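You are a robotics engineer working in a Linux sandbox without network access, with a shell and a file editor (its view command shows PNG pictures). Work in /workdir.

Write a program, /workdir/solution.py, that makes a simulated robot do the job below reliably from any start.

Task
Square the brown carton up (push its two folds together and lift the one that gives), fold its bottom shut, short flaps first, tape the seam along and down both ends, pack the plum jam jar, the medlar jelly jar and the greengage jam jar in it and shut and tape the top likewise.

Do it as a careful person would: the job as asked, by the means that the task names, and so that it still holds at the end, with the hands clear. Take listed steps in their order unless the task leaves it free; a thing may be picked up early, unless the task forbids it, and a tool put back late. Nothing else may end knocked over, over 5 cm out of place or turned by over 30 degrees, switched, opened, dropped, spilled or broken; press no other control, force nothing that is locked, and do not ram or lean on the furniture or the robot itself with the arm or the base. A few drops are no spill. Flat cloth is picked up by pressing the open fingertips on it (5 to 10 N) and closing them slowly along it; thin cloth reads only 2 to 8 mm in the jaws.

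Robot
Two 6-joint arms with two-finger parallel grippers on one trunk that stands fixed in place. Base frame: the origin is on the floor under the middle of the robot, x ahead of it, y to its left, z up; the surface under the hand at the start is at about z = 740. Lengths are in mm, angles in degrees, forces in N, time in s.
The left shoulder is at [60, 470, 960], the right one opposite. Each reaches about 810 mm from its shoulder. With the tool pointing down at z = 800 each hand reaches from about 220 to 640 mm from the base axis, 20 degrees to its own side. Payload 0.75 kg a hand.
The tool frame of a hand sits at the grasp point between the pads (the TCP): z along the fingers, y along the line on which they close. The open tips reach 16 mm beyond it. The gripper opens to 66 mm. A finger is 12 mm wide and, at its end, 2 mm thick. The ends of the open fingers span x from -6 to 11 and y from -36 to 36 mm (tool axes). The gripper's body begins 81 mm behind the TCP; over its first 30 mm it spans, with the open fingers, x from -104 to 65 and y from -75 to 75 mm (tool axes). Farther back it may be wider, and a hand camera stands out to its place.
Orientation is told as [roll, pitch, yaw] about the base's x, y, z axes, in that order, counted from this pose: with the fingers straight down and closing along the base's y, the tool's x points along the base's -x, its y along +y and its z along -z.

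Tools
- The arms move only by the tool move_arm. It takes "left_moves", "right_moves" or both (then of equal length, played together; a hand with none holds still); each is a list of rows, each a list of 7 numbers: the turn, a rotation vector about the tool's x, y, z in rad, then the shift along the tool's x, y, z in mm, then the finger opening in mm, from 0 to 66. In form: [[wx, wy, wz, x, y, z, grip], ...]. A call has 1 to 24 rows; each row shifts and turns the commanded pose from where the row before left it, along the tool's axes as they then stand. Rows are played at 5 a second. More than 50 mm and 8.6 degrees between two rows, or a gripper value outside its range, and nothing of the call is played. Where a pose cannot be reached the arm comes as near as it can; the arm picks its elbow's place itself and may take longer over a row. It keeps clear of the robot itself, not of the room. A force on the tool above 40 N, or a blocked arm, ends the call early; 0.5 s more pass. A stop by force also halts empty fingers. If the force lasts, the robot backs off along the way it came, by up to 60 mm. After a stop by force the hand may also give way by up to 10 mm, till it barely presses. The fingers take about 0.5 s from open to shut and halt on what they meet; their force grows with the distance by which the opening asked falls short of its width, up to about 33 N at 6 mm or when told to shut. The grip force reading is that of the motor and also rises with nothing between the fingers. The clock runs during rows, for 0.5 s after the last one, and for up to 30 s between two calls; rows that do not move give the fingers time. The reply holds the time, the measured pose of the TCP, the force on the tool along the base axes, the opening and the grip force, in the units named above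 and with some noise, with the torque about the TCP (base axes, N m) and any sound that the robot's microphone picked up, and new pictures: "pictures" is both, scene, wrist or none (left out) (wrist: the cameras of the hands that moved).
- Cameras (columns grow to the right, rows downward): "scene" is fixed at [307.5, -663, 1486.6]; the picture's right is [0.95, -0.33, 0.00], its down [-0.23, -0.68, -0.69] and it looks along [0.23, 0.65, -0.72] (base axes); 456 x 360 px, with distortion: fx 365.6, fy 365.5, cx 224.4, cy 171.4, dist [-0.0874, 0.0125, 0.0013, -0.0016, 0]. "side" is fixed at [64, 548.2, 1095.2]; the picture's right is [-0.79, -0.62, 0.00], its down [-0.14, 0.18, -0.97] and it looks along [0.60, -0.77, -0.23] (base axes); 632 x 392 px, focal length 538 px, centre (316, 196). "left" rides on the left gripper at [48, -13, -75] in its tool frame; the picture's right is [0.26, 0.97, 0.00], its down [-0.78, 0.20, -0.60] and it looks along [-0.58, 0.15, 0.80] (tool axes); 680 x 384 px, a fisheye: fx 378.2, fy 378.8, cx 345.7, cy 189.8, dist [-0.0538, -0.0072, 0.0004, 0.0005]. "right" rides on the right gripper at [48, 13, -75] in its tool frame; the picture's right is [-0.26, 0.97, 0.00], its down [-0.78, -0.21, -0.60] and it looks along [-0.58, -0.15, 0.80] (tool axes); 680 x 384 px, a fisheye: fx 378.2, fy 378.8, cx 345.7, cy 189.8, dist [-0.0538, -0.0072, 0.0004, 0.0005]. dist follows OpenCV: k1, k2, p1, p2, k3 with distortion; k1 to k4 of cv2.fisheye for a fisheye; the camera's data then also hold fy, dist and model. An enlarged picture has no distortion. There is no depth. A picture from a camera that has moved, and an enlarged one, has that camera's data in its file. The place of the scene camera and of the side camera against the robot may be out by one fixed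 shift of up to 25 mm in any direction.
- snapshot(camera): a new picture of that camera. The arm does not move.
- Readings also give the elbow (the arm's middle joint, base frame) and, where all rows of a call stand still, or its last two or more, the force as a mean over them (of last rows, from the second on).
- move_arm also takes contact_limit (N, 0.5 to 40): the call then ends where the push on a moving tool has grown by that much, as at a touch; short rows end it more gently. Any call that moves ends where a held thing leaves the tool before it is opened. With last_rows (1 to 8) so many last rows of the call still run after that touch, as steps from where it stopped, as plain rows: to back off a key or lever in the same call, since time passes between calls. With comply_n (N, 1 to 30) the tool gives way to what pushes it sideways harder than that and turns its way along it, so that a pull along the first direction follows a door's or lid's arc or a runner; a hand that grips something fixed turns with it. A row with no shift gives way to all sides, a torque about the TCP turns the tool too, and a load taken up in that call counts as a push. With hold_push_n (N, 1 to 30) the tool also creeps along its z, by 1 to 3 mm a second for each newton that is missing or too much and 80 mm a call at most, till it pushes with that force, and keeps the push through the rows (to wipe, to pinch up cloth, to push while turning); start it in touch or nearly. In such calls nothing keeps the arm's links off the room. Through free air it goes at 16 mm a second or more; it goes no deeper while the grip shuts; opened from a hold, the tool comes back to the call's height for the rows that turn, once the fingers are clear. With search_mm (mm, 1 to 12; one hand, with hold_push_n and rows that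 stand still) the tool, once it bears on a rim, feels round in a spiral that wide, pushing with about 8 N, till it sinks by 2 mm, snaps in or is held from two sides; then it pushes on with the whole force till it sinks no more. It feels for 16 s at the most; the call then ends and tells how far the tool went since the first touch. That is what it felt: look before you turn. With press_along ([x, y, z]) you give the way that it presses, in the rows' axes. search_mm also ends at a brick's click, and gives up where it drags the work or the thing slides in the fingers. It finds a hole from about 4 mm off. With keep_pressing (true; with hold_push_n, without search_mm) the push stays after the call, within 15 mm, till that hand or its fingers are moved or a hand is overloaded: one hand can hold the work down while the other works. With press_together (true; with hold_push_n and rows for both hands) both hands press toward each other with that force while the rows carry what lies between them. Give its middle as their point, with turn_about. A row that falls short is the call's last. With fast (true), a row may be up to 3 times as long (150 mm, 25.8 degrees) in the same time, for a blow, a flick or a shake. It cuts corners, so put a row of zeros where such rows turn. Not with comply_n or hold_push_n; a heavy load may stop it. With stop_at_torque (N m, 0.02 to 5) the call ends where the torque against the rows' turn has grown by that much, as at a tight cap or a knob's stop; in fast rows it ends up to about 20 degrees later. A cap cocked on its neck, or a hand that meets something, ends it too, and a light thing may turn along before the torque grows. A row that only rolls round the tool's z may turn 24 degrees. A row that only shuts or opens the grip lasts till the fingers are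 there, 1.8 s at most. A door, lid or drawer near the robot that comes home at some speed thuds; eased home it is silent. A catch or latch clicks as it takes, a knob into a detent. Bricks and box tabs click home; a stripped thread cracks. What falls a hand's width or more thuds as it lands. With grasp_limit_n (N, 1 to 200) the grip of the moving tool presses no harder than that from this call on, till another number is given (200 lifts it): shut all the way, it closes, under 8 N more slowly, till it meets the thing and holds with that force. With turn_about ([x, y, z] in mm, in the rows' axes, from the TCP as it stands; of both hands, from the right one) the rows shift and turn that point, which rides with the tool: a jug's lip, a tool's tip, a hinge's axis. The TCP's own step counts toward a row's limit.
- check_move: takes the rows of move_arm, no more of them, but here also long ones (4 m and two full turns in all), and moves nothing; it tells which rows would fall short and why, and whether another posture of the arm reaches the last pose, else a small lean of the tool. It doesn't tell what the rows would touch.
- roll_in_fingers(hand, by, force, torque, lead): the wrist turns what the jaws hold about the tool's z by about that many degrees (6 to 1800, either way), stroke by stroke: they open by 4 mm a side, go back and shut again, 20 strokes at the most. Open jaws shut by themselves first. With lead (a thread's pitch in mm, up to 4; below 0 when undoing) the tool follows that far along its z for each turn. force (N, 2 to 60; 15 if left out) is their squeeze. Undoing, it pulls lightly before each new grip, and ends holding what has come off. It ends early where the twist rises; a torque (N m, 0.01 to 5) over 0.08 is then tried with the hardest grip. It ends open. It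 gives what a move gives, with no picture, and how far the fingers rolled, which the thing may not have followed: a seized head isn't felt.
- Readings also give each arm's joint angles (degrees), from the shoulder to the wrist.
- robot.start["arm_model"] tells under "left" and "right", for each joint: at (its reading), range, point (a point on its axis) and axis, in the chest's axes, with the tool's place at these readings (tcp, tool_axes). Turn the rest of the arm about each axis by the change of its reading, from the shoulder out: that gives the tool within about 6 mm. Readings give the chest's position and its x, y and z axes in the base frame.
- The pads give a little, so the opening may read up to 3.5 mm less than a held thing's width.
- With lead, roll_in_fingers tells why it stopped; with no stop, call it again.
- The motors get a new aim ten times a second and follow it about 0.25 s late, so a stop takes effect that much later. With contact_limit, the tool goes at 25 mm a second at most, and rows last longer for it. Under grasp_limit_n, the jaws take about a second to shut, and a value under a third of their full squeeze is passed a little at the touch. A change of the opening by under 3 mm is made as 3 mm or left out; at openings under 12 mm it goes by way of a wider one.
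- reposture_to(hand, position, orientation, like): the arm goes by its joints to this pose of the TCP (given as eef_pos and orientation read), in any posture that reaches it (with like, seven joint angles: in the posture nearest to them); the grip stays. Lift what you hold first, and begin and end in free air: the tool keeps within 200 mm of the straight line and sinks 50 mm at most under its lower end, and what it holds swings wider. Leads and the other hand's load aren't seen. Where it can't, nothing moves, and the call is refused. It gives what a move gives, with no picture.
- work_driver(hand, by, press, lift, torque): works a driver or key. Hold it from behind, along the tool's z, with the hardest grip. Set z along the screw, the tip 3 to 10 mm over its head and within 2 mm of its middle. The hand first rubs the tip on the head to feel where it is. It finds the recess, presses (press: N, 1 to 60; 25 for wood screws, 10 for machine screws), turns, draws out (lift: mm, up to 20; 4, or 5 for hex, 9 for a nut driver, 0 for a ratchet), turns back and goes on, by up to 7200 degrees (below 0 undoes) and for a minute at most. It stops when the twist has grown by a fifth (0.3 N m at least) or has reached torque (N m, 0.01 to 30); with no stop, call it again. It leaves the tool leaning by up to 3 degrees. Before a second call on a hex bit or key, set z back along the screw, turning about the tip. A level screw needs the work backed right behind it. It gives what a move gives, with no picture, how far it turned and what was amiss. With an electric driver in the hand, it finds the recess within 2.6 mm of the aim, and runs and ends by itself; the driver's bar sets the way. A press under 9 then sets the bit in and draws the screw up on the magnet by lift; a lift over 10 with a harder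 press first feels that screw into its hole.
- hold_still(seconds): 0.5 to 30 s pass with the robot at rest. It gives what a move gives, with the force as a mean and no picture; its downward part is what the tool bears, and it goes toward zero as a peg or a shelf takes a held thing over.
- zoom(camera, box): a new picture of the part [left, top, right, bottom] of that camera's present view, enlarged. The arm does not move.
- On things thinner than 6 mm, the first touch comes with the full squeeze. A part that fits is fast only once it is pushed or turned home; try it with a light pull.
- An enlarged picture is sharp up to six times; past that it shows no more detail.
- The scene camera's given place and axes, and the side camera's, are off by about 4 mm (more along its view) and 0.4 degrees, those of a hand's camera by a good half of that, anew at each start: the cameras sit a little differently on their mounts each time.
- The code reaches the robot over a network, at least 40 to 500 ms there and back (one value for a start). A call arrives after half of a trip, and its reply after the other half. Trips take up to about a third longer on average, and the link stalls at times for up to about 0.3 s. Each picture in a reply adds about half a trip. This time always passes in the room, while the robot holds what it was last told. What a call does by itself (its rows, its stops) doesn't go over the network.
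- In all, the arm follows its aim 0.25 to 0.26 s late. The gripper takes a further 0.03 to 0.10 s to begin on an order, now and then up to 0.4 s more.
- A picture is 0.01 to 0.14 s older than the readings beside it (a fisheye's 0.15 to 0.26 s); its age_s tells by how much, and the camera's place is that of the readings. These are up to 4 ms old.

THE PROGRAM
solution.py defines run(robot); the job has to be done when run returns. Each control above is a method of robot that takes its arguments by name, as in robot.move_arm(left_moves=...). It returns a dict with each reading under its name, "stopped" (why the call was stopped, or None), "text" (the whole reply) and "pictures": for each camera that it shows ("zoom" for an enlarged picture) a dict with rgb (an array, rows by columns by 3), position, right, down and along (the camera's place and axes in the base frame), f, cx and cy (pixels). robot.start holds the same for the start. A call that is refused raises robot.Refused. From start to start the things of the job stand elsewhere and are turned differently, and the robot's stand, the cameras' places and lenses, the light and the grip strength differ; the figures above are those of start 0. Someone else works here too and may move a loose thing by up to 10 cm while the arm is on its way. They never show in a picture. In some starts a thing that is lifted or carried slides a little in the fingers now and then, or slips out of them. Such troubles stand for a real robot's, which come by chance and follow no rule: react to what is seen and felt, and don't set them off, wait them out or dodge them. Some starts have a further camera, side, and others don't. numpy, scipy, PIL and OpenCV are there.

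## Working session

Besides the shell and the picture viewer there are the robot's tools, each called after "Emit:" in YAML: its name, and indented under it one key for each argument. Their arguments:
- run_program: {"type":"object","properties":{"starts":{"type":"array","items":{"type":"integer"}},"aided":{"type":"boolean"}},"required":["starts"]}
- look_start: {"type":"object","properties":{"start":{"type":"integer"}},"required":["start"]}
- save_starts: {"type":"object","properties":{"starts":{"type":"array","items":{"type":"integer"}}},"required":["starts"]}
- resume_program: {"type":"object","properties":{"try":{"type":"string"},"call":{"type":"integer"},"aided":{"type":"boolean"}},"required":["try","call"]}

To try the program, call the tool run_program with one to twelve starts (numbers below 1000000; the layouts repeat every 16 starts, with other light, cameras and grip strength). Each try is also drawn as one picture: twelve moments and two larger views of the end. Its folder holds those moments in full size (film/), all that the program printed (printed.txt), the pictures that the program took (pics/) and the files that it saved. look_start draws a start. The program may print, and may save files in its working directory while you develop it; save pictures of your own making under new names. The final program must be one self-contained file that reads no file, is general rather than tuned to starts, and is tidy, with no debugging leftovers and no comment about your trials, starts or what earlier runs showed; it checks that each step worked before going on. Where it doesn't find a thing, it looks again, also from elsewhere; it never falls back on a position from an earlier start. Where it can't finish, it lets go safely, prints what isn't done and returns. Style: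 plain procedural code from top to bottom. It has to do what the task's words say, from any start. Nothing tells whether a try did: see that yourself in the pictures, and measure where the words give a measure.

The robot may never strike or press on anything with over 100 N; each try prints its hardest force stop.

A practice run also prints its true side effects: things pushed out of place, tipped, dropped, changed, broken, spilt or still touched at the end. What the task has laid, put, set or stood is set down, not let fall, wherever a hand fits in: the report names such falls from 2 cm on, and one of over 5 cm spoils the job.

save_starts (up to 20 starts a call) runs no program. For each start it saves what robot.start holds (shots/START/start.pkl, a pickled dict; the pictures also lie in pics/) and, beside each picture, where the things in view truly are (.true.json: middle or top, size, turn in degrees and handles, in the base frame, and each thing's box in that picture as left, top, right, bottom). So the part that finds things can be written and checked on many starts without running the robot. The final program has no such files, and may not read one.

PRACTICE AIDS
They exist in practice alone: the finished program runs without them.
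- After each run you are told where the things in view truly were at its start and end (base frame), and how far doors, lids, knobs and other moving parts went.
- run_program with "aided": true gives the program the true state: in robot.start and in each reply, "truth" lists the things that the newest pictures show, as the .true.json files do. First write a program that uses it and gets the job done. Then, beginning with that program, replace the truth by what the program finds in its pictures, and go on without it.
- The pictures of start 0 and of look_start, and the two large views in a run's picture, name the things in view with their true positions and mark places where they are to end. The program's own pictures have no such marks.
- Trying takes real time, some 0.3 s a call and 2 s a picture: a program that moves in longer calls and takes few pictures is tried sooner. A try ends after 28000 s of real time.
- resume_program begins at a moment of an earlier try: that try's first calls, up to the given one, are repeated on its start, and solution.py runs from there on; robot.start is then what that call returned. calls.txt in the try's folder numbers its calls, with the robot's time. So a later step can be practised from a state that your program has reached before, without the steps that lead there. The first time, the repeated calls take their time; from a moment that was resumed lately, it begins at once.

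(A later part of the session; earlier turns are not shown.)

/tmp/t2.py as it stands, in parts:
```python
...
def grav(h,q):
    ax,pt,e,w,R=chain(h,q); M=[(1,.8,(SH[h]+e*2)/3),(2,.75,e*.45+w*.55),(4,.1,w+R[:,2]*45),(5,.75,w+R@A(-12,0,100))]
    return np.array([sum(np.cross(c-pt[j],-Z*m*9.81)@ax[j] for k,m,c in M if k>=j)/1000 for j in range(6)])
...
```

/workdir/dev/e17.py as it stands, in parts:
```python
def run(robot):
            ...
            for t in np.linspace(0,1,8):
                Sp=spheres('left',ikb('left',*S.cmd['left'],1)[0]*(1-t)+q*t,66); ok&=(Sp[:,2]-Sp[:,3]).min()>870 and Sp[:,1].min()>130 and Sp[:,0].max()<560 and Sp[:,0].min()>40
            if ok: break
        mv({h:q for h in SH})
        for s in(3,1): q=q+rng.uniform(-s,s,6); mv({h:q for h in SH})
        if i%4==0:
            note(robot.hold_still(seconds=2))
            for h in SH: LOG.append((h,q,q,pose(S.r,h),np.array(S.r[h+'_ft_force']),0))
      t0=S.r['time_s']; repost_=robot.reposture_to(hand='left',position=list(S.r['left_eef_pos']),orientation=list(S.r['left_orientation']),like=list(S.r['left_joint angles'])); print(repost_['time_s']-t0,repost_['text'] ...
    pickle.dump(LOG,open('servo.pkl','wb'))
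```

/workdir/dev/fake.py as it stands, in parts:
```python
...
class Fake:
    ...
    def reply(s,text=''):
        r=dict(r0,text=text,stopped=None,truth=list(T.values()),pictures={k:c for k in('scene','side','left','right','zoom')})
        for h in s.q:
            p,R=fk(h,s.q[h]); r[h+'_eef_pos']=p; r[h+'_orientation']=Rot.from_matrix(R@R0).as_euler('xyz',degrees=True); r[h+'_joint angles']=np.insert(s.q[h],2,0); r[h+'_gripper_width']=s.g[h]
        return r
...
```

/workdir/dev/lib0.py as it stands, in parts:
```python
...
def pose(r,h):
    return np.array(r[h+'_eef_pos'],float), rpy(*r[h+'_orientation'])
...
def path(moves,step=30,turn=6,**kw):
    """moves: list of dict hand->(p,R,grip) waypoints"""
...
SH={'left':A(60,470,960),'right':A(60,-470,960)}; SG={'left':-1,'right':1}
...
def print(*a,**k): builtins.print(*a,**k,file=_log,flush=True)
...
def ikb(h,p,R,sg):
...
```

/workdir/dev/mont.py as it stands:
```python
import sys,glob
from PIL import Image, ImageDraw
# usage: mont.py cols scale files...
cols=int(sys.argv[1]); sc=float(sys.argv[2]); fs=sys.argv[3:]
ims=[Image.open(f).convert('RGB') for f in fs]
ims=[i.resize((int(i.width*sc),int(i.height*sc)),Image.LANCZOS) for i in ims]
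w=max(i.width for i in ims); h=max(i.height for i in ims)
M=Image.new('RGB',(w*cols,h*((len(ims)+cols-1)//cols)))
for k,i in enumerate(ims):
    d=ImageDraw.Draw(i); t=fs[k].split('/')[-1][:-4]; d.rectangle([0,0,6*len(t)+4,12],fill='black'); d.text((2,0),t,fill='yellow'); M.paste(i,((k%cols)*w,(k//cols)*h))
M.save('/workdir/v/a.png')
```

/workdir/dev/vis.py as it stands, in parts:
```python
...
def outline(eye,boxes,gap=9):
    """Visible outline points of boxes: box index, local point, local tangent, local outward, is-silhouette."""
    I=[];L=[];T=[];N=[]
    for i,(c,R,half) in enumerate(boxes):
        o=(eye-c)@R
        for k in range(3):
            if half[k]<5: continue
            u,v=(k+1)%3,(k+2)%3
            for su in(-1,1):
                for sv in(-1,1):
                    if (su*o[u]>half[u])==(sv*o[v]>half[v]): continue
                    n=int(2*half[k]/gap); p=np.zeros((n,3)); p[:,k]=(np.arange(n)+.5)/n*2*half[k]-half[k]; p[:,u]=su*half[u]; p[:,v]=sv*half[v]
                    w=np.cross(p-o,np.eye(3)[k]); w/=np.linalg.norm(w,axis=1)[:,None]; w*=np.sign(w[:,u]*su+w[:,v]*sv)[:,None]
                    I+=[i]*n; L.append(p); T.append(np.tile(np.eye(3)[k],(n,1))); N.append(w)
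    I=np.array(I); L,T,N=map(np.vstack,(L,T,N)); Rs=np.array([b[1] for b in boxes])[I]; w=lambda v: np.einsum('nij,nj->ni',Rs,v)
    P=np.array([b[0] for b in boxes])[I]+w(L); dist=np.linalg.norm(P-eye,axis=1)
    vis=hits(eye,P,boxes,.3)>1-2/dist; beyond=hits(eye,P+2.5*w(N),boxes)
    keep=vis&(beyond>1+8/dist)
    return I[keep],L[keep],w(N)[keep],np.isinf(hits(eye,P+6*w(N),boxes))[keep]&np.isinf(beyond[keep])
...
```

Emit:
run_program:
  starts: [4,6]
  aided: true

```text
start 4: the program ran to its end; ended at 254 s after 111 calls; force stops 0; side effects: none; picture: runs/034_start4/film.png
truly, at the start (base frame, mm): brown carton middle [395.0, 4.0, 742.0], turned -79.0 degrees; plum jam jar middle [576.0, 185.0, 772.0], turned -12.0 degrees; brown carton inside top [353.0, -4.0, 813.0], turned -79.0 degrees; medlar jelly jar middle [343.0, 278.0, 772.0], turned -140.0 degrees; greengage jam jar middle [433.0, 246.0, 772.0], turned 154.0 degrees; brown carton left bottom flap middle [310.0, 18.0, 748.0], turned to 0.0 degrees (shut 90.0, open 0.0); brown carton front bottom flap middle [312.0, -12.0, 742.0], turned to 0.0 degrees (shut 90.0, open 0.0); brown carton left wall middle [389.0, 33.0, 748.0], turned to 2.0 degrees (shut 90.0, open 0.0); brown carton back bottom flap middle [339.0, -149.0, 751.0], turned to 0.0 degrees (shut 90.0, open 0.0); brown carton back wall middle [421.0, -134.0, 751.0], turned to 178.0 degrees (shut 90.0, open 0.0); brown carton left top flap middle [467.0, 49.0, 748.0], turned to 0.0 degrees (shut 90.0, open 0.0); brown carton front top flap middle [477.0, 20.0, 742.0], turned to 0.0 degrees (shut 90.0, open 0.0); brown carton right bottom flap middle [348.0, -178.0, 744.0], turned to -0.0 degrees (shut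 90.0, open 0.0); brown carton right wall middle [427.0, -163.0, 744.0], turned to 2.0 degrees (shut 90.0, open 0.0); brown carton back top flap middle [503.0, -118.0, 751.0], turned to 0.0 degrees (shut 90.0, open 0.0); brown carton right top flap middle [505.0, -148.0, 744.0], turned to -0.0 degrees (shut 90.0, open 0.0)
truly, at the end (base frame, mm): plum jam jar middle [576.0, 185.0, 772.0], turned -12.0 degrees; brown carton inside top [353.0, -4.0, 813.0], turned -79.0 degrees; medlar jelly jar middle [343.0, 278.0, 772.0], turned -140.0 degrees; greengage jam jar middle [433.0, 246.0, 772.0], turned 154.0 degrees; brown carton right bottom flap middle [348.0, -178.0, 744.0], turned to -0.0 degrees (shut 90.0, open 0.0); brown carton back bottom flap middle [339.0, -149.0, 751.0], turned to 0.0 degrees (shut 90.0, open 0.0); brown carton right wall middle [427.0, -163.0, 744.0], turned to 2.0 degrees (shut 90.0, open 0.0); brown carton back wall middle [421.0, -134.0, 751.0], turned to 178.0 degrees (shut 90.0, open 0.0); red tape gun middle [439.0, -441.0, 769.0], turned 10.0 degrees; brown carton left bottom flap middle [310.0, 18.0, 748.0], turned to 0.0 degrees (shut 90.0, open 0.0); brown carton front bottom flap middle [312.0, -12.0, 742.0], turned to 0.0 degrees (shut 90.0, open 0.0); brown carton left wall middle [389.0, 33.0, 748.0], turned to 2.0 degrees (shut 90.0, open 0.0); brown carton right top flap middle [505.0, -148.0, 744.0], turned to -0.0 degrees (shut 90.0, open 0.0); brown carton back top flap middle [503.0, -118.0, 751.0], turned to 0.0 degrees (shut 90.0, open 0.0); brown carton left top flap middle [467.0, 49.0, 748.0], turned to 0.0 degrees (shut 90.0, open 0.0); brown carton front top flap middle [477.0, 20.0, 742.0], turned to 0.0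 degrees (shut 90.0, open 0.0)
truly, parts that move: brown carton left bottom flap turns from 90 (shut) to 0 (open) degrees: 0 at the start, 0 to 0 on the way, 0 at the end; brown carton front bottom flap turns from 90 (shut) to 0 (open) degrees: 0 at the start, 0 to 0 on the way, 0 at the end; brown carton left wall turns from 90 (shut) to 0 (open) degrees: 2 at the start, 2 to 2 on the way, 2 at the end; brown carton back bottom flap turns from 90 (shut) to 0 (open) degrees: 0 at the start, 0 to 0 on the way, 0 at the end; brown carton back wall turns from 90 (shut) to 0 (open) degrees: 178 at the start, 178 to 178 on the way, 178 at the end; brown carton left top flap turns from 90 (shut) to 0 (open) degrees: 0 at the start, 0 to 0 on the way, 0 at the end; brown carton front top flap turns from 90 (shut) to 0 (open) degrees: 0 at the start, 0 to 0 on the way, 0 at the end; brown carton right bottom flap turns from 90 (shut) to 0 (open) degrees: -0 at the start, -0 to -0 on the way, -0 at the end

start 6: the program ran to its end; ended at 82 s after 48 calls; force stops 0; side effects: none; picture: runs/034_start6/film.png
truly, at the start (base frame, mm): brown carton middle [268.0, -156.0, 742.0], turned -92.0 degrees; plum jam jar middle [379.0, 238.0, 772.0], turned -120.0 degrees; brown carton inside top [226.0, -154.0, 813.0], turned -92.0 degrees; medlar jelly jar middle [323.0, 158.0, 772.0], turned -87.0 degrees; greengage jam jar middle [417.0, 37.0, 772.0], turned 110.0 degrees; brown carton left top flap middle [349.0, -129.0, 748.0], turned to 0.0 degrees (shut 90.0, open 0.0); brown carton left wall middle [270.0, -126.0, 748.0], turned to 2.0 degrees (shut 90.0, open 0.0); brown carton front top flap middle [352.0, -159.0, 742.0], turned to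 0.0 degrees (shut 90.0, open 0.0); brown carton left bottom flap middle [190.0, -122.0, 748.0], turned to 0.0 degrees (shut 90.0, open 0.0); brown carton back top flap middle [347.0, -299.0, 751.0], turned to 0.0 degrees (shut 90.0, open 0.0); brown carton back wall middle [263.0, -295.0, 751.0], turned to 178.0 degrees (shut 90.0, open 0.0); brown carton front bottom flap middle [185.0, -152.0, 742.0], turned to 0.0 degrees (shut 90.0, open 0.0); brown carton right top flap middle [342.0, -329.0, 744.0], turned to -0.0 degrees (shut 90.0, open 0.0); brown carton right wall middle [262.0, -326.0, 744.0], turned to 2.0 degrees (shut 90.0, open 0.0); leaflet middle [610.0, -202.0, 873.0], turned -86.0 degrees; brown carton back bottom flap middle [179.0, -292.0, 751.0], turned to 0.0 degrees (shut 90.0, open 0.0)
truly, at the end (base frame, mm): brown carton middle [268.0, -156.0, 742.0], turned -92.0 degrees; plum jam jar middle [379.0, 238.0, 772.0], turned -120.0 degrees; brown carton inside top [226.0, -154.0, 813.0], turned -92.0 degrees; medlar jelly jar middle [323.0, 158.0, 772.0], turned -87.0 degrees; greengage jam jar middle [417.0, 37.0, 772.0], turned 110.0 degrees
truly, parts that move: brown carton left top flap turns from 90 (shut) to 0 (open) degrees: 0 at the start, 0 to 0 on the way, 0 at the end; brown carton left wall turns from 90 (shut) to 0 (open) degrees: 2 at the start, 2 to 2 on the way, 2 at the end; brown carton front top flap turns from 90 (shut) to 0 (open) degrees: 0 at the start, 0 to 0 on the way, 0 at the end; brown carton left bottom flap turns from 90 (shut) to 0 (open) degrees: 0 at the start, 0 to 0 on the way, 0 at the end; brown carton back top flap turns from 90 (shut) to 0 (open) degrees: 0 at the start, 0 to 0 on the way, 0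 at the end; brown carton back wall turns from 90 (shut) to 0 (open) degrees: 178 at the start, 178 to 178 on the way, 178 at the end; brown carton front bottom flap turns from 90 (shut) to 0 (open) degrees: 0 at the start, 0 to 0 on the way, 0 at the end; brown carton right top flap turns from 90 (shut) to 0 (open) degrees: -0 at the start, -0 to -0 on the way, -0 at the end
```

```bash
cd /workdir; tail -n +3 runs/034_start4/log.txt | tr '\n' ' ' | cut -c1-600; echo; cat > /tmp/t4.py <<'E'
exec(open('/tmp/t2.py').read().split('for h in SH:\n    D=')[0])
for st in(4,6):
  LOG=pickle.load(open('/workdir/runs/034_start%d/servo.pkl'%st,'rb'))
  for h in SH:
    D=[l for l in LOG if l[0]==h]; E=[];G=[];V=[];N=[];Fs=[]
    for _,q0,q1,(p,R),F,n in D:
        q=ikb(h,p,R,1)[0]; E.append(q-q1); G.append(grav(h,q)); V.append(q1-q0); N.append(n)
    E,G,V,N=map(np.array,(E,G,V,N))
    for j in range(6):
        k=np.abs(V[:,j])>1.5; X=np.column_stack([np.sign(V[k,j]),G[k,j],np.ones(k.sum())]); w=np.linalg.lstsq(X,E[k,j],rcond=None)[0]
        print(st,h[0],j,'n',k.sum(),w,'res %.2f'%np.std(X@w-E[k,j]),'Grange',np.array([G[:,j].min(),G[:,j].max()]))
    if st==4 and h=='left':
        for i in range(12,30): print(N[i],np.round(V[i],1),E[i])
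E
python3 /tmp/t4.py | sed 's/  */ /g'
```

```text
1.0 time_s: 254.3 left_eef_pos: [257.5, 259.1, 993.1] left_orientation: [-10.8, 20.0, 18.4] left_ft_force: [-0.7, 0.0, 1.7] left_wrist_torque: [-0.02, 0.02, 0.01] left_gripper_width: 65.9 left_grip_force: 0.0 left_joint angles: [31.7, -10.0, 0.0, 117.1, 22.7, 78.3, 46.2] left_elbow: [66.1, 466.9, 1265.9] right_eef_pos: [254.9, -258.9, 995.2] right_orientation: [11.4, 20.3, -18.0] right_ft_force: [0.7, [257.6, 259.1, 993.7] 

4 l 0 n 32 [-0.09 0. 0.11] res 0.16 Grange [0. 0.]
4 l 1 n 33 [-0.55 0.13 -0.63] res 0.26 Grange [3.09 9.6 ]
4 l 2 n 34 [-0.51 0.03 0.08] res 0.28 Grange [2.15 4.12]
4 l 3 n 34 [-0.3 0.41 -0.08] res 0.53 Grange [-0.52 0.72]
4 l 4 n 37 [-0.23 0.18 0.01] res 0.22 Grange [-0.59 0.57]
4 l 5 n 35 [-0.16 0.07 0.11] res 0.28 Grange [-0.09 0.08]
21 [-15.8 9.4 35.1 -81.6 -19. 29.9] [ 0.36 -0.33 -0.46 0.95 0.31 -0.15]
1 [-1.9 -2.7 -1.4 0.9 0.4 -2.1] [0.37 0.56 0.55 0.69 0.03 0.17]
1 [-0.1 0.3 -0.2 0.3 0.9 0.4] [ 0.38 0.15 0.63 0.52 -0.35 -0.25]
0 [0. 0. 0. 0. 0. 0.] [ 0.38 0.09 0.57 0.63 -0.24 -0.24]
21 [ 6.6 -4.9 -36. 82.6 23.4 13. ] [-0.17 0.3 0.89 -0.13 -0.25 -0.2 ]
1 [-1.1 2.5 -0.2 1.2 -2.4 -2.4] [ 0.03 -0.67 0.78 0.13 0.22 0.24]
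1 [-0.6 0.8 0.4 0.7 0.3 -0.2] [-0.03 -0.75 0.44 0.24 -0.3 0.06]
11 [ 6.1 23.1 41.1 -16.4 2.2 -36.3] [ 0.03 -0.93 -0.25 0.4 -0.32 0.46]
1 [ 2. -0. 1.2 -1. 0.1 -1.7] [-0.01 -0.37 -0.62 0.45 -0.22 0.3 ]
1 [-0.8 -0.9 0.4 -0.1 0.8 0.7] [ 0.23 0.55 -0.67 0.32 -0.42 -0.24]
20 [-15.8 -8.4 -31.4 37.5 -33.9 78.7] [ 0.12 0.91 0.75 -0.07 0.33 -0.19]
1 [ 1.5 0.4 0.7 0. 2.8 -1.6] [ 0.14 0.29 0.11 -0.06 -0.32 0.43]
1 [ 0.4 0.1 -0.9 -0.4 0.9 0.6] [-0.12 0.25 0.71 0.01 -0.13 -0.25]
44 [ 16.1 -11.3 33.9 68.7 -41.4 -173.7] [-0.09 0.63 -0.19 -0.04 0.02 -0.03]
1 [ 0.4 1.6 -2.6 -1.9 -0.3 1. ] [-0.07 -0.5 0.94 1.11 0.1 -1.01]
1 [ 0.8 0.7 0.6 -0.9 1. 0.2] [-0.13 -0.33 0.26 -0.02 -0.21 0.04]
0 [0. 0. 0. 0. 0. 0.] [-0.09 -0.28 0.16 -0.13 -0.16 0.14]
36 [ -19.6 -4.3 -21.1 -112.5 32.2 141.7] [-0.02 0.92 0.45 0.83 -0.21 -0.19]
4 r 0 n 33 [-0.15 0. -0.54] res 0.54 Grange [0. 0.]
4 r 1 n 34 [-0.64 0.11 -0.76] res 0.30 Grange [3.07 8.8 ]
4 r 2 n 34 [-0.51 0.03 0.5 ] res 0.27 Grange [2.14 4.07]
4 r 3 n 34 [-0.25 0.28 0.96] res 0.84 Grange [-0.53 0.71]
4 r 4 n 37 [-0.25 -0.31 -0.1 ] res 0.42 Grange [-0.59 0.55]
4 r 5 n 37 [-0.1 -2.53 -0.21] res 0.51 Grange [-0.09 0.08]
6 l 0 n 10 [ 0.03 0. -0.07] res 0.25 Grange [0. 0.]
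6 l 1 n 10 [-0.93 0.29 -1.74] res 0.13 Grange [3.3 9.68]
6 l 2 n 12 [-0.11 -0.36 1.31] res 0.42 Grange [3.58 4.02]
6 l 3 n 12 [-0.39 0.67 0.16] res 0.33 Grange [-0.67 0.33]
6 l 4 n 12 [-0.17 -0.25 0.1 ] res 0.25 Grange [-0.14 0.35]
6 l 5 n 11 [-0.29 5.55 0.07] res 0.37 Grange [-0.05 0.07]
6 r 0 n 10 [-0. 0. 0.03] res 0.20 Grange [0. 0.]
6 r 1 n 11 [-0.63 0.15 -0.8 ] res 0.14 Grange [3.33 8.93]
6 r 2 n 12 [-0.15 0.19 -0.47] res 0.30 Grange [3.05 3.72]
6 r 3 n 12 [-0.21 -1.2 0.2 ] res 0.30 Grange [-0.44 0.46]
6 r 4 n 12 [-0.23 -0.72 -0.12] res 0.19 Grange [-0.31 0.34]
6 r 5 n 8 [-0.21 12.19 -0.02] res 0.28 Grange [-0.05 0.07]
```

```bash
cd /workdir
python3 dev/mont.py 4 0.53 runs/034_start4/s_*_?.png runs/034_start6/s_*_?.png runs/034_start6/c_*_0[0246].png runs/034_start4/c_*_0[15].png
```

```text
(no output)
```

View /workdir/v/a.png

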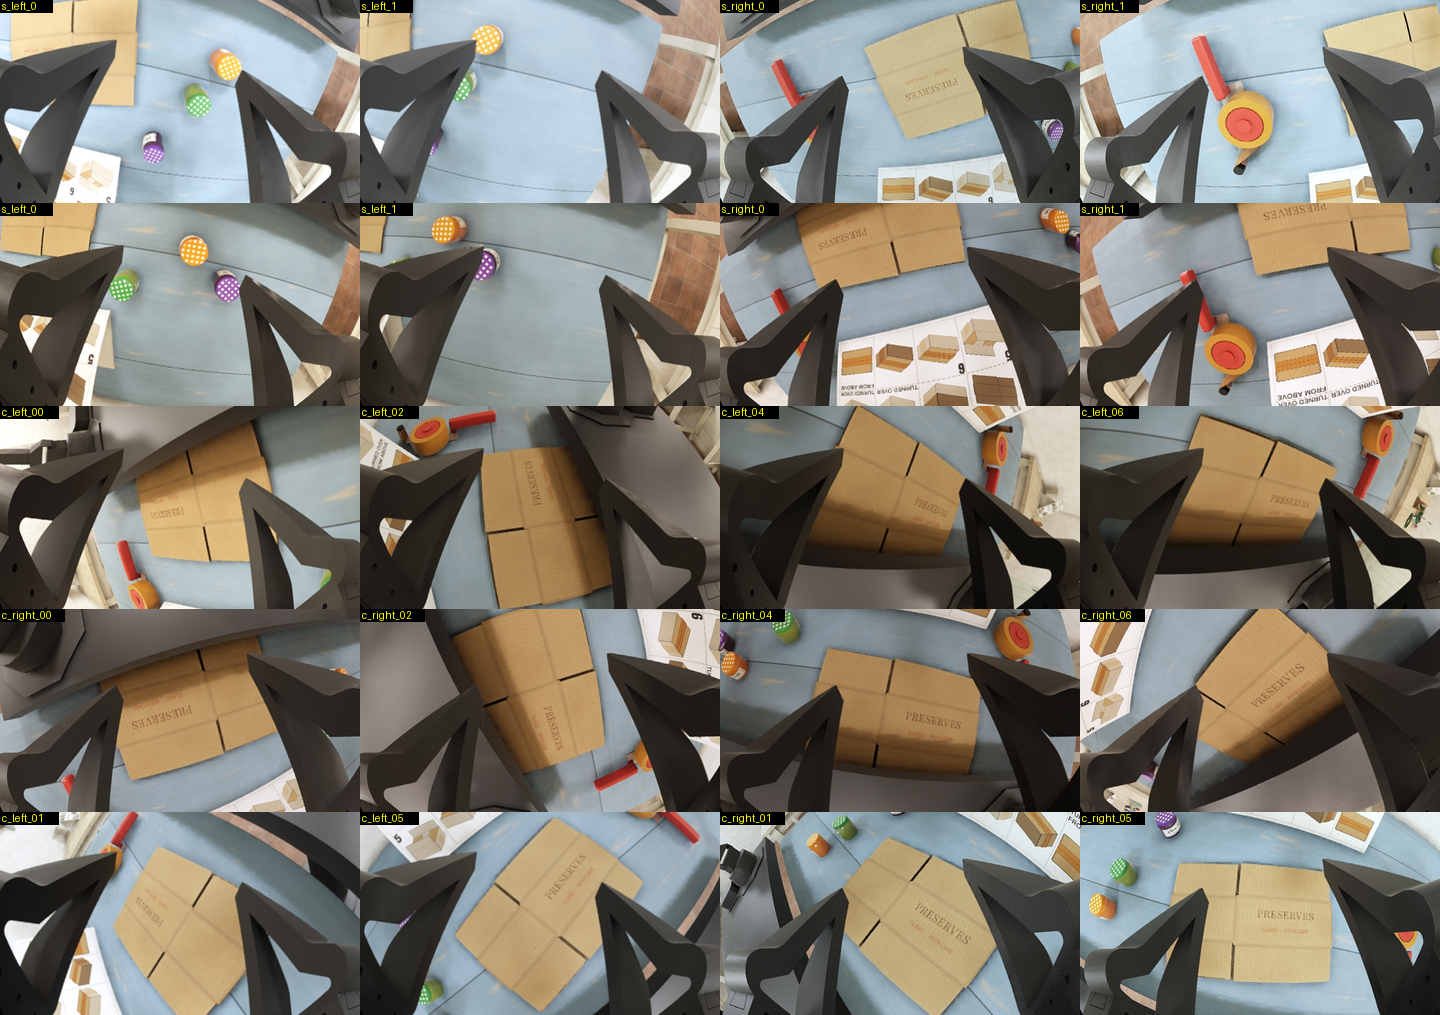

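```bash
mkdir -p /workdir/src; cd /workdir/src; cat > a_base.py <<'E'
"""Sets up the brown carton, tapes its bottom, packs the three jars and tapes its top.

Lengths are in mm and angles in degrees. A pose is (p, R): the point midway between the
fingertips and the tool's axes as columns, both in the room as the calibrated arms see it.
"""
from types import SimpleNamespace

import cv2
import numpy as np
from scipy.optimize import least_squares
from scipy.spatial.transform import Rotation

X, Y, Z = np.eye(3)
HANDS = ("left", "right")
OTHER = {"left": "right", "right": "left"}
SIDE = {"left": 1, "right": -1}
TABLE = 740.0

# What the program knows as it goes: the robot, its last reply, the calibration, the things.
S = SimpleNamespace()


class Trouble(Exception):
    """A step did not work."""


# ---------------------------------------------------------------- geometry

def vec(*values):
    return np.array(values, float)


def norm(v):
    return np.linalg.norm(v, axis=-1)


def unit(v):
    return v / norm(v)[..., None]


def sin(a):
    return np.sin(np.radians(a))


def cos(a):
    return np.cos(np.radians(a))


def azimuth(v):
    return np.degrees(np.arctan2(v[1], v[0]))


def wrap(a, period=360):
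    return (a + period / 2) % period - period / 2


def turn(w):
    """The rotation matrix of a rotation vector in degrees."""
    return cv2.Rodrigues(np.radians(w))[0]


def turn_of(R):
    return Rotation.from_matrix(R).as_rotvec(degrees=True)


def heading(a):
    return vec(cos(a), sin(a), 0)


def tool_axes(z, y):
    """The tool's axes with the fingers along z, closing as nearly along y as can be."""
    z = unit(z)
    y = unit(y - z * (y @ z))
    return np.column_stack([np.cross(y, z), y, z])


def leaning(toward, tilt, closing):
    """The tool's axes, leaning by tilt from upright so that the hand lies toward a level direction."""
    return tool_axes(-toward * sin(tilt) - Z * cos(tilt), closing)


def block_distance(points, block):
    """Signed distances of points from a block, given as (middle, axes, half sizes)."""
    middle, axes, half = block
    d = np.abs((points - middle) @ axes) - half
    return norm(np.maximum(d, 0)) + np.minimum(d.max(-1), 0)


# ---------------------------------------------------------------- the arms' model

SHOULDER = {"left": vec(60, 470, 960), "right": vec(60, -470, 960)}
UPPER_ARM, FOREARM, WRIST_TO_TIP, TCP_TO_TIP = vec(60, 0, 300), 300.0, 215.8, 16.0
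JOINT_LOW, JOINT_HIGH = vec(-175, -104, 20, -175, -105, -175), vec(175, 70, 178, 175, 126, 175)
JOINT_FRICTION = vec(.12, .6, .5, .3, .25, .2)
TOOL_DOWN = np.diag([-1., 1., -1.])
DECK = (vec(-110, 0, 803), np.eye(3), vec(300, 700, 30))

# Balls (x, y, z from the tips in tool axes, radius) that fill a finger and the rest of the hand.
FINGER_BALLS = np.array([(0, 1, -3, 3), (0, 4, -14, 6), (8, 8, -30, 8), (-8, 8, -30, 8), (15, 12, -48, 10),
                         (-15, 12, -48, 10), (16, 15, -70, 13), (-16, 15, -70, 13)], float)
HAND_BALLS = np.array([(0, y, -106, 23) for y in (-55, -20, 20, 55)] + [
    (-87, -8, -133, 27), (-87, 8, -133, 27), (-45, 0, -128, 20), (0, 0, -146, 36), (0, 0, -186, 34),
    (0, 0, -216, 36), (54, 13, -94, 14), (35, 13, -98, 9)], float)


def links(hand, q):
    """Fingertips, tool axes, elbow and wrist of an ideal arm at joint angles q."""
    s = -SIDE[hand]
    R = turn(Z * s * q[0])
    elbow = SHOULDER[hand] + R @ turn(Y * q[1]) @ UPPER_ARM
    R = R @ turn(Y * (q[1] + q[2] - 90))
    wrist = elbow + R[:, 0] * FOREARM
    R = R @ turn(X * s * q[3]) @ turn(Y * q[4]) @ turn(X * s * q[5]) @ turn(Y * 90)
    return wrist + R[:, 2] * WRIST_TO_TIP, R, elbow, wrist


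def ideal_joints(hand, p, R, flip):
    """Joint angles of an ideal arm for a pose, and the mm by which it is too short. flip: sign of joint 5."""
    s = -SIDE[hand]
    w = p - R[:, 2] * WRIST_TO_TIP - SHOULDER[hand]
    a, b = norm(UPPER_ARM), FOREARM
    d = np.clip(norm(w), 30, a + b - 1)
    crank = np.degrees(np.arctan2(UPPER_ARM[0], UPPER_ARM[2]))
    q2 = np.degrees(np.arctan2(norm(w[:2]), w[2]) - np.arccos((a * a + d * d - b * b) / (2 * a * d))) - crank
    q3 = 180 - np.degrees(np.arccos((a * a + b * b - d * d) / (2 * a * b))) + crank
    M = (turn(Z * azimuth(w)) @ turn(Y * (q2 + q3 - 90))).T @ R @ turn(Y * -90)
    q5 = flip * np.degrees(np.arccos(np.clip(M[0, 0], -1, 1)))
    q4, q6 = azimuth(flip * vec(-M[2, 0], M[1, 0])), azimuth(flip * vec(M[0, 2], M[0, 1]))
    return vec(s * azimuth(w), q2, q3, s * q4, q5, s * q6), norm(w) - d


def true_pose(hand, q, errors=None):
    """Where the fingertips are at joint readings q.

    An arm's errors are three rows: joint offsets, the shift and turn of its base, those of its camera.
    """
    errors = S.errors[hand] if errors is None else errors
    p, R = links(hand, q + errors[0])[:2]
    W = turn(errors[1, 3:])
    return SHOULDER[hand] + W @ (p - SHOULDER[hand]) + errors[1, :3], W @ R


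def joints_for(hand, pose, flip):
    """Joint readings that put the fingertips at a pose, and the room left to the nearest limit."""
    errors = S.errors[hand]
    W = turn(errors[1, 3:]).T
    q, short = ideal_joints(hand, SHOULDER[hand] + W @ (pose[0] - errors[1, :3] - SHOULDER[hand]), W @ pose[1], flip)
    q = q - errors[0]
    return q, min((q - JOINT_LOW).min(), (JOINT_HIGH - q).min(), flip * q[4] - 3) - abs(short)


def hand_balls(hand, pose, opening):
    finger = FINGER_BALLS + Y.tolist().__add__([0]) * np.array(opening / 2)
    balls = np.vstack([finger, finger * vec(1, -1, 1, 1), HAND_BALLS * vec(1, -SIDE[hand], 1, 1)])
    balls[:, :3] = balls[:, :3] @ pose[1].T + pose[0]
    return balls


def arm_balls(hand, q, opening):
    p, R, elbow, wrist = links(hand, q + S.errors[hand][0])
    arm = [[*(wrist + (elbow - wrist) * t), 32] for t in np.linspace(.12, 1, 7)]
    arm += [[*(elbow + (SHOULDER[hand] - elbow) * t), 36] for t in (.2, .4, .6)]
    return np.vstack([hand_balls(hand, true_pose(hand, q), opening), arm])


def ball_gap(a, b):
    return (norm(a[:, None, :3] - b[None, :, :3]) - a[:, None, 3] - b[None, :, 3]).min()

E
sed -i 's/    finger = FINGER_BALLS + Y.tolist().__add__(\[0\]) \* np.array(opening \/ 2)/    finger = FINGER_BALLS + vec(0, opening \/ 2, 0, 0)/' a_base.py
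cat > c_vision.py <<'E'

# ---------------------------------------------------------------- the carton's model

LENGTH, WIDTH, CARD, FLAP = 200.0, 140.0, 3.5, 70.6
WALLS = ("front", "back", "left", "right")


def carton(middle, axes, square=90.0, flaps=None):
    """A carton: its middle, its axes (along the seam, toward the top, from front to back), the angle
    between its walls and the angles of the folded flaps, by (wall, end), with end +1 for the top."""
    return SimpleNamespace(middle=middle, axes=axes, square=square, flaps=dict(flaps or {}))


def wall_frame(box, wall):
    """A wall's middle, its lengthwise direction, its outward normal, its half length and half height."""
    along, up, back = box.axes.T
    across = along * cos(box.square) + back * sin(box.square)
    if wall in ("front", "back"):
        s = 1 if wall == "back" else -1
        return box.middle + s * (across * WIDTH + back * CARD) / 2, along, s * back, LENGTH / 2, 48.0
    s = 1 if wall == "right" else -1
    out = s * np.cross(up, across)
    return box.middle + (s * along * LENGTH + out * CARD) / 2, across, out, WIDTH / 2, 44.5


def hinge(box, wall, end):
    """The middle of a flap's crease, the direction of the unfolded flap and the wall's outward normal."""
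    middle, _, out, _, height = wall_frame(box, wall)
    return middle + end * height * box.axes[:, 1], end * box.axes[:, 1], out


def on_flap(crease, angle, radius, above=0.0):
    """A point at a radius from the crease and some way over the outer face of a flap folded by angle."""
    pivot, up, out = crease
    return pivot + radius * (up * cos(angle) - out * sin(angle)) + (above + CARD / 2) * (out * cos(angle) + up * sin(angle))


def panels(box):
    """The walls and flaps as blocks."""
    blocks = []
    for wall in WALLS:
        middle, along, out, half, height = wall_frame(box, wall)
        blocks.append((middle, np.column_stack([along, box.axes[:, 1], out]), vec(half, height, CARD / 2)))
        for end in (1, -1):
            pivot, up, _ = hinge(box, wall, end)
            angle = box.flaps.get((wall, end), 0)
            way = up * cos(angle) - out * sin(angle)
            blocks.append((pivot + way * FLAP / 2, np.column_stack([along, way, np.cross(along, way)]),
                           vec(half - 5, FLAP / 2, CARD / 2)))
    return blocks


def flat_carton(x, y, yaw):
    return carton(vec(x, y, TABLE + CARD + 2.45), turn(Z * yaw), 2.0)


# ---------------------------------------------------------------- cameras

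def project(camera, points):
    c = (points - camera.position) @ camera.axes
    k = camera.dist
    if camera.fisheye:
        r = norm(c[..., :2]) + 1e-9
        t = np.minimum(np.arctan2(r, c[..., 2]), 1.6)
        x, y = np.moveaxis(c[..., :2], -1, 0) * t * (1 + t**2 * (k[0] + t**2 * (k[1] + t**2 * (k[2] + t**2 * k[3])))) / r
    else:
        x, y = np.clip(np.moveaxis(c[..., :2], -1, 0) / np.maximum(c[..., 2], 1), -1.5, 1.5)
        r2 = x * x + y * y
        s = 1 + r2 * (k[0] + r2 * (k[1] + r2 * k[4]))
        x, y = x * s + 2 * k[2] * x * y + k[3] * (r2 + 2 * x * x), y * s + k[2] * (r2 + 2 * y * y) + 2 * k[3] * x * y
    return np.stack([x, y], -1) * camera.focal + camera.centre


def nudged(camera, d):
    return SimpleNamespace(**{**vars(camera), "position": camera.position + d[:3], "axes": turn(d[3:6]) @ camera.axes})


def placed(view, errors=None):
    """A hand camera's view, put where the arm's errors say that it was."""
    errors = S.errors[view.hand] if errors is None else errors
    p, R = true_pose(view.hand, view.joints[view.hand], errors)
    return SimpleNamespace(**{**vars(view), "position": p + R @ (view.mount[0] + errors[2, :3]),
                              "axes": R @ turn(errors[2, 3:]) @ view.mount[1]})


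def ramp(v, low, high):
    return np.clip((v - low) / (high - low), 0, 1)


def make_view(name, picture, reply):
    """A picture with its camera, its colour measures and the part that the robot itself does not hide."""
    view = SimpleNamespace(
        hand=name if name in HANDS else None, rgb=picture["rgb"], position=np.array(picture["position"]),
        axes=np.column_stack([picture[k] for k in ("right", "down", "along")]),
        focal=vec(picture["f"], picture.get("fy", picture["f"])), centre=vec(picture["cx"], picture["cy"]),
        dist=picture.get("dist", np.zeros(5)), fisheye=picture.get("model") == "fisheye",
        joints={h: read_joints(reply, h) for h in HANDS})
    if view.hand:
        p, R = read_pose(reply, name)
        view.mount = (R.T @ (view.position - p), R.T @ view.axes)
        view = placed(view)
    smooth = cv2.GaussianBlur(view.rgb.astype(np.float32), (0, 0), .8) + 4
    view.red, view.yellow = np.log(smooth[..., 0] / smooth[..., 1]), np.log(smooth[..., 1] / smooth[..., 2])
    view.light = np.log(smooth.mean(2) + 10)
    view.brown = ramp(view.red + view.yellow, .3, .5) * ramp(view.red, 0, .1) * ramp(view.yellow - .55 * view.red, 0, .12)
    hidden = np.zeros(view.red.shape, np.uint8)
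    spokes = unit(np.array([(x, y, z) for x in (-1, 0, 1) for y in (-1, 0, 1) for z in (-1, 0, 1) if x or y or z], float))
    for hand in HANDS:
        balls = arm_balls(hand, view.joints[hand], reply[hand + "_gripper_width"])
        n = len(FINGER_BALLS)
        groups = [balls[:n], balls[n:2 * n]] + ([] if hand == name else list(balls[2 * n:, None]))
        for group in groups:
            points = (group[:, None, :3] + spokes * (group[:, None, 3:] + (3 if hand == name else 14))).reshape(-1, 3)
            points = points[unit(points - view.position) @ view.axes[:, 2] > .1]
            if len(points):
                cv2.fillConvexPoly(hidden, cv2.convexHull(project(view, points).astype(np.int32)), 1)
    view.clear = 1 - hidden.astype(np.float32)
    return view


def sample(image, uv):
    uv = np.atleast_3d(uv.astype(np.float32)) if uv.ndim == 3 else uv[None].astype(np.float32)
    return cv2.remap(image, uv[..., 0], uv[..., 1], cv2.INTER_LINEAR).squeeze()


# ---------------------------------------------------------------- fitting outlines

def first_hit(eye, points, blocks, shrink=0.0):
    """The share of the way from the eye to each point at which a block is first met."""
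    first = np.full(points.shape[:-1], np.inf)
    for middle, axes, half in blocks:
        start, way = (eye - middle) @ axes, (points - eye) @ axes + 1e-9
        a, b = (shrink - half - start) / way, (half - shrink - start) / way
        enter, leave = np.minimum(a, b).max(-1), np.maximum(a, b).min(-1)
        first = np.where((enter < leave) & (enter > 0), np.minimum(first, enter), first)
    return first


def block_points(blocks, index, local):
    middles, axes = (np.array([b[k] for b in blocks])[index] for k in (0, 1))
    return middles + np.einsum("nij,nj->ni", axes, local)


def outline(eye, blocks, spacing=9):
    """Points on the blocks' visible outlines: block, place and outward way in its axes, and whether
    only background lies beyond."""
    index, local, outward = [], [], []
    for i, (middle, axes, half) in enumerate(blocks):
        seen_from = (eye - middle) @ axes
        for k in np.flatnonzero(half > 5):
            u, v = (k + 1) % 3, (k + 2) % 3
            for su, sv in ((1, 1), (1, -1), (-1, 1), (-1, -1)):
                if (su * seen_from[u] > half[u]) == (sv * seen_from[v] > half[v]):
                    continue
                n = int(2 * half[k] / spacing)
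                p = np.zeros((n, 3))
                p[:, k], p[:, u], p[:, v] = ((np.arange(n) + .5) / n * 2 - 1) * half[k], su * half[u], sv * half[v]
                way = unit(np.cross(p - seen_from, np.eye(3)[k]))
                index += [i] * n
                local.append(p)
                outward.append(way * np.sign(way[:, u] * su + way[:, v] * sv)[:, None])
    index, local, outward = np.array(index), np.vstack(local), np.vstack(outward)
    points = block_points(blocks, index, local)
    distance = norm(points - eye)
    near, far = (block_points(blocks, index, local + d * outward) for d in (2.5, 6))
    beyond = first_hit(eye, near, blocks)
    keep = (first_hit(eye, points, blocks, .3) > 1 - 2 / distance) & (beyond > 1 + 8 / distance)
    keep &= first_hit(eye, points, [DECK], -12) > 1
    return index[keep], local[keep], outward[keep], (np.isinf(beyond) & np.isinf(first_hit(eye, far, blocks)))[keep]


def edge_evidence(view, model, x, scale):
    """Across each outline point, how much each place looks like that edge; and how the points move with x."""
    camera, blocks = model(x)
    index, local, outward, rim = outline(camera.position, blocks)

    def pixels(values, offset=0):
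        camera, blocks = model(values)
        return project(camera, block_points(blocks, index, local + offset))

    uv = pixels(x)
    normal = unit(pixels(x, outward) - uv)
    slopes = np.stack([((pixels(x + .1 * e) - uv) * normal).sum(1) / .1 for e in np.eye(len(x))], 1)
    width = int(np.clip(scale / 2, 2, 8))
    reach = int(2.5 * scale + width + 1)
    across = np.arange(-reach, reach + 1.0)
    grid = uv[:, None] + across[:, None] * normal[:, None]

    def profile(image):
        return sum(sample(image, grid + k * normal[:, None, ::-1] * [1, -1]) for k in (-3, 0, 3)) / 3

    def fall(image, w):
        return cv2.filter2D(profile(image), -1, np.r_[np.ones(w), 0, -np.ones(w)][None] / w)

    clear = cv2.erode((profile(view.clear) > .99).astype(np.uint8), np.ones((1, 2 * width + 1), np.uint8))
    inner = .4 * ramp(np.abs(fall(view.light, 2)), 0, .25) ** 2 * (scale < 8)
    evidence = np.where(rim[:, None], ramp(fall(view.brown, width), 0, 1) ** 2, inner) * clear
    return evidence, across, slopes, rim & (clear[:, reach] > 0)


def fit_outline(views, model, spread, scales):
    """Finds the values x, around zero by spread, for which model(view, x) = (camera, blocks) fits the views.

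    Returns x, its covariance and the share of the silhouette that was found.
    """
    x, prior = np.zeros(len(spread)), np.diag(1 / np.square(spread))
    for scale in scales:
        found = [edge_evidence(v, lambda values: model(v, values), x, scale) for v in views]
        evidence, slopes, rim = (np.concatenate([f[k] for f in found]) for k in (0, 2, 3))
        across, step = found[0][1], np.zeros(len(x))
        for _ in range(4):
            likely = evidence * np.exp(-.5 * ((across - (slopes @ step)[:, None]) / scale) ** 2)
            weight = likely.max(1) / (likely.max(1) + .1) / (scale * scale + 1) / 4
            information = slopes.T * weight @ slopes + prior
            step = np.linalg.solve(information, slopes.T * weight @ (likely @ across / (likely.sum(1) + 1e-9)) - prior @ x)
        x = x + step
    return x, np.linalg.inv(information), (likely.max(1)[rim] > .15).sum() / max(rim.sum(), 25)


def calibrate(views, place):
    """Finds the arms' errors and the flat carton's place (x, y, yaw) from hand views of it."""
    spread = np.array([[1, 1, 1, 3, 3, 3], [6, 6, 6, .8, .8, .8], [2, 2, 2, .3, .3, .3]])
    slack = np.diag(np.square([.7, .7, .7, .15, .15, .15]))
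    for doubt, scales in ((4, (32, 24, 16, 10, 6, 4, 2.5)), (1.5, (10, 6, 4, 2.5, 1.5)), (1, (4, 2.5, 1.5, 1.5))):
        blocks, start, sightings = panels(flat_carton(*place)), place, []
        for view in map(placed, views):
            d, covariance, share = fit_outline([view], lambda v, x: (nudged(v, x), blocks), doubt * vec(4, 4, 4, 1, 1, 1), scales)
            if share > .6:
                sightings.append((view, nudged(view, d), np.linalg.inv(np.linalg.cholesky(covariance + slack))))

        def misfit(x):
            errors, W = dict(zip(HANDS, x[3:].reshape(2, 3, 6) * spread)), turn(Z * (x[2] - start[2]))
            rows = [x[3:]]
            for view, seen, whiten in sightings:
                camera = placed(view, errors[view.hand])
                position = W.T @ (camera.position - vec(*x[:2], 0)) + vec(*start[:2], 0)
                rows.append(whiten @ np.r_[position - seen.position, turn_of(W.T @ camera.axes @ seen.axes.T)])
            return np.concatenate(rows)

        best = least_squares(misfit, np.r_[place, np.ravel([S.errors[h] / spread for h in HANDS])], loss="soft_l1", f_scale=2, max_nfev=12)
        place, S.errors = best.x[:3], dict(zip(HANDS, best.x[3:].reshape(2, 3, 6) * spread))
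    agree = [s[0].hand for s, r in zip(sightings, norm(best.fun[36:].reshape(-1, 6))) if r < 5]
    return place, min(agree.count(h) for h in HANDS)

E
cat > b_motion.py <<'E'

# ---------------------------------------------------------------- readings

def read_pose(reply, hand):
    """The fingertips' pose as the motors tell it."""
    R = Rotation.from_euler("xyz", reply[hand + "_orientation"], degrees=True).as_matrix() @ TOOL_DOWN
    return np.array(reply[hand + "_eef_pos"]) + R[:, 2] * TCP_TO_TIP, R


def read_joints(reply, hand):
    coarse = np.delete(np.array(reply[hand + "_joint angles"], float), 2)
    fine = ideal_joints(hand, *read_pose(reply, hand), 1 if coarse[4] >= 0 else -1)[0]
    return np.r_[np.clip(fine[:3], coarse[:3] - .05, coarse[:3] + .05), coarse[3:]]

E
cat > /workdir/dev/off.py <<'E'
# offline helpers: exec after the sources
import pickle,glob,time,os,sys
from PIL import Image
for f in('a_base','b_motion','c_vision'): exec(compile(open('/workdir/src/%s.py'%f).read(),f,'exec'))
np.set_printoptions(precision=1,suppress=True,linewidth=200)
S.errors={h:np.zeros((3,6)) for h in HANDS}
def loadview(f,name=None):
    p,r,T=pickle.load(open(f,'rb')); name=name or [k for k in('left','right','scene','side') if k in os.path.basename(f)][0]
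    v=make_view(name,p,r); v.T=T; return v
def draw(view,blocks,img=None,col=(0,255,0)):
    if img is None: img=(view.rgb*(.6+.4*view.clear[...,None])+(1-view.clear[...,None])*[0,0,90]).astype(np.uint8)
    i,l,o,rim=outline(view.position,blocks,5)
    for (u,v),s in zip(project(view,block_points(blocks,i,l)),rim): cv2.circle(img,(int(round(u)),int(round(v))),1,col if s else (col[0],col[1],255),-1)
    return img
def save(img,n): Image.fromarray(img).save('/workdir/v/%s.png'%n)
E
cat > /tmp/t5.py <<'E'
exec(open('/workdir/dev/off.py').read())
for st in(6,4):
    S.errors={h:np.zeros((3,6)) for h in HANDS}
    V=[loadview(f) for f in sorted(glob.glob('/workdir/runs/034_start%d/[cs]_[lr]*.pkl'%st))]; t=V[-1].T['brown carton']; c=vec(*t['centre'][:2],0)+70*heading(t['yaw']); t0=time.time()
    place,n=calibrate(V,vec(c[0]+10,c[1]-8,t['yaw']+3)); print(st,place,c,t['yaw'],n,time.time()-t0)
    for h in HANDS: print(S.errors[h].ravel())
    for i in(0,5,9,12): v=placed(V[i]); save(draw(v,panels(flat_carton(*place))),'g%d_%02d'%(st,i))
res=pickle.load(open('/workdir/v/cal4.pkl','rb')); rows=[]
for (h,f),(q,tp,tR,x,info,cp) in res.items():
    W=turn(x[3:]); true=W@(tp+tR[:,2]*16-cp)+cp+x[:3]; p,R=true_pose(h,q); v=loadview(f); e=S.errors[h]
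    camR=W@np.column_stack([pickle.load(open(f,'rb'))[0][k] for k in('right','down','along')]); C=vec(355,-23,900)
    rows.append(np.r_[v.position+v.axes@camR.T@(C-cp-x[:3])-C,turn_of(v.axes@camR.T)])
rows=np.array(rows); print(rows[:17].mean(0),rows[:17].std(0),rows[17:].mean(0),rows[17:].std(0))
E
cd /workdir; python3 /tmp/t5.py; python3 dev/mont.py 4 0.53 v/g?_*.png
```

```text
6 [ 260.5 -229.5  -92.7] [ 265.6 -226.     0. ] -92.0 9 3.4535865783691406
[ 0.2  0.4 -0.7  0.8 -0.1 -3.   0.1  0.8 -9.1 -0.6 -0.1 -0.1 -1.7  1.4 -0.4  0.1 -0.1  0. ]
[ 0.3  0.2  0.3 -2.5  2.1  2.7 -0.1 -0.8 -6.8  0.  -0.9  0.2 -3.3 -1.   3.4 -0.2  0.   0. ]
4 [406.  -65.4 -78.9] [408.4 -64.7   0. ] -79.0 5 2.8107028007507324
[ 0.3 -0.5 -0.1 -1.9  2.5  3.1  0.5 -0.4 -4.   0.2 -0.3 -0.2 -0.5  1.3 -1.4 -0.1  0.  -0.1]
[ 0.6 -0.7  0.2 -3.   2.1 -2.5 -0.5  0.4 -4.8 -0.1 -0.5  0.4  1.5 -0.1 -1.6  0.   0.1 -0. ]
[-6.  -0.5 -1.4 -0.3 -1.4  0.1] [1.1 1.5 1.6 0.3 0.3 0.4] [-5.8 -1.7 -0.6  0.2 -1.4  0.2] [2.  1.1 0.8 0.3 0.2 0.2]
```

View /workdir/v/a.png

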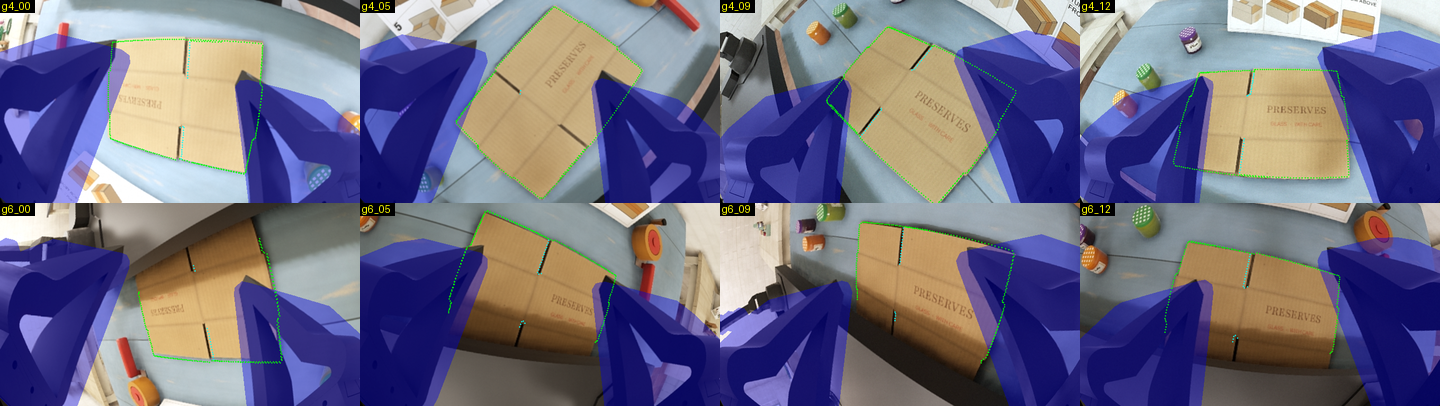

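```bash
cd /workdir; cat > /tmp/t6.py <<'E'
exec(open('/workdir/dev/off.py').read())
np.set_printoptions(precision=2)
S.errors={'left':np.array([[.3,-.3,-.3,-1.9,2.6,3],[0]*6,[0]*6],float),'right':np.array([[.6,-.3,-.2,-2.9,2.1,-2.4],[0]*6,[0]*6],float)}
E0={h:S.errors[h].copy() for h in HANDS}
F=[loadview(f) for f in sorted(glob.glob('/workdir/runs/034_start4/[cs]_[lr]*.pkl'))]; V=[loadview(f) for f in sorted(glob.glob('/workdir/runs/033_start4/c_*.pkl'))]
for v in F: v.flat=True
for v in V: v.flat=False
import functools
@functools.lru_cache(200)
def blocks(flat,y):
    global FLAP,LENGTH,WIDTH
    y=np.array(y); FLAP=70.6+y[6]; LENGTH=200+y[7]; WIDTH=140+y[7]
    if flat: b=flat_carton(408.4+y[0],-64.7+y[1],-79+y[2]); b.middle=b.middle+Z*y[9]
    else: b=carton(vec(355+y[3],-23+y[4],859+y[10]),turn(Z*(-97+y[5]))@turn(X*-90)@turn(Y*y[11]*0+X*0)@turn(vec(y[12],0,y[13])),89.6+y[11],{('back',-1):-1.5,('front',-1):.4,('right',-1):.9,('front',1):1.4})
    return [(m,a,h+y[8]) for m,a,h in panels(b)]
def model(v,x):
    k=HANDS.index(v.hand); return placed(v,E0[v.hand]+x[18*k:18*k+18].reshape(3,6)),blocks(v.flat,tuple(x[36:]))
for name,b in(('nobase',.001),('base',1)):
    sp=np.r_[([1,1,1,3,3,3]+[6*b]*3+[.8*b]*3+[2,2,2,.3,.3,.3])*2,[10,10,2]*2,3,3,2,5,5,1,2,2]
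    x,cov,sh=fit_outline(F+V,model,sp,(8,5,3,2,1.5,1.5)); print(name,sh)
    for k,h in enumerate(HANDS): print((E0[h]+x[18*k:18*k+18].reshape(3,6)).ravel())
    print('flat',x[36:39],'stand',x[39:42],'flap,len,dil',x[42:45],'dz',x[45:47],'sq,tilt',x[47:])
E
time python3 /tmp/t6.py | sed 's/  */ /g'
```

```text
nobase 0.7986798679867987
[ 0.71 -0.13 -0.11 -1.91 2.6 3.12 0. -0. 0. -0. 0. -0. -2.3 2.94 2.58 -0.24 -0.23 -0.04]
[ 1.27 -0.02 -0.15 -2.84 2.15 -2.32 0. 0. -0. -0. -0. 0. -0.44 -1.19 1.18 -0.25 -0.04 0.02]
flat [-8.79 0.33 -0.05] stand [-9.21 -0.38 0.27] flap,len,dil [-3. -2.87 0. ] dz [1.67 1.58] sq,tilt [-0.15 0.55 0.01]
base 0.7957376557106408
[ 0.4 -0.43 -0. -1.97 2.61 2.73 2.2 -1.4 -2.21 -0.21 0.49 -0.05 -2.5 3.08 2.28 -0.42 -0.15 -0.04]
[ 0.85 0.14 -0.12 -2.83 2.16 -2.32 1.72 1.84 -0.41 -0.04 -0.17 0.16 0.07 -0.53 0.92 -0.11 -0.09 0.01]
flat [-5.57 -0.29 -0.15] stand [-5.57 -0.45 0.12] flap,len,dil [-3.05 -2.81 0. ] dz [0.93 0.82] sq,tilt [-0.13 0.48 -0.2 ]
real	0m7.946s
user	0m9.331s
sys	0m0.208s
```

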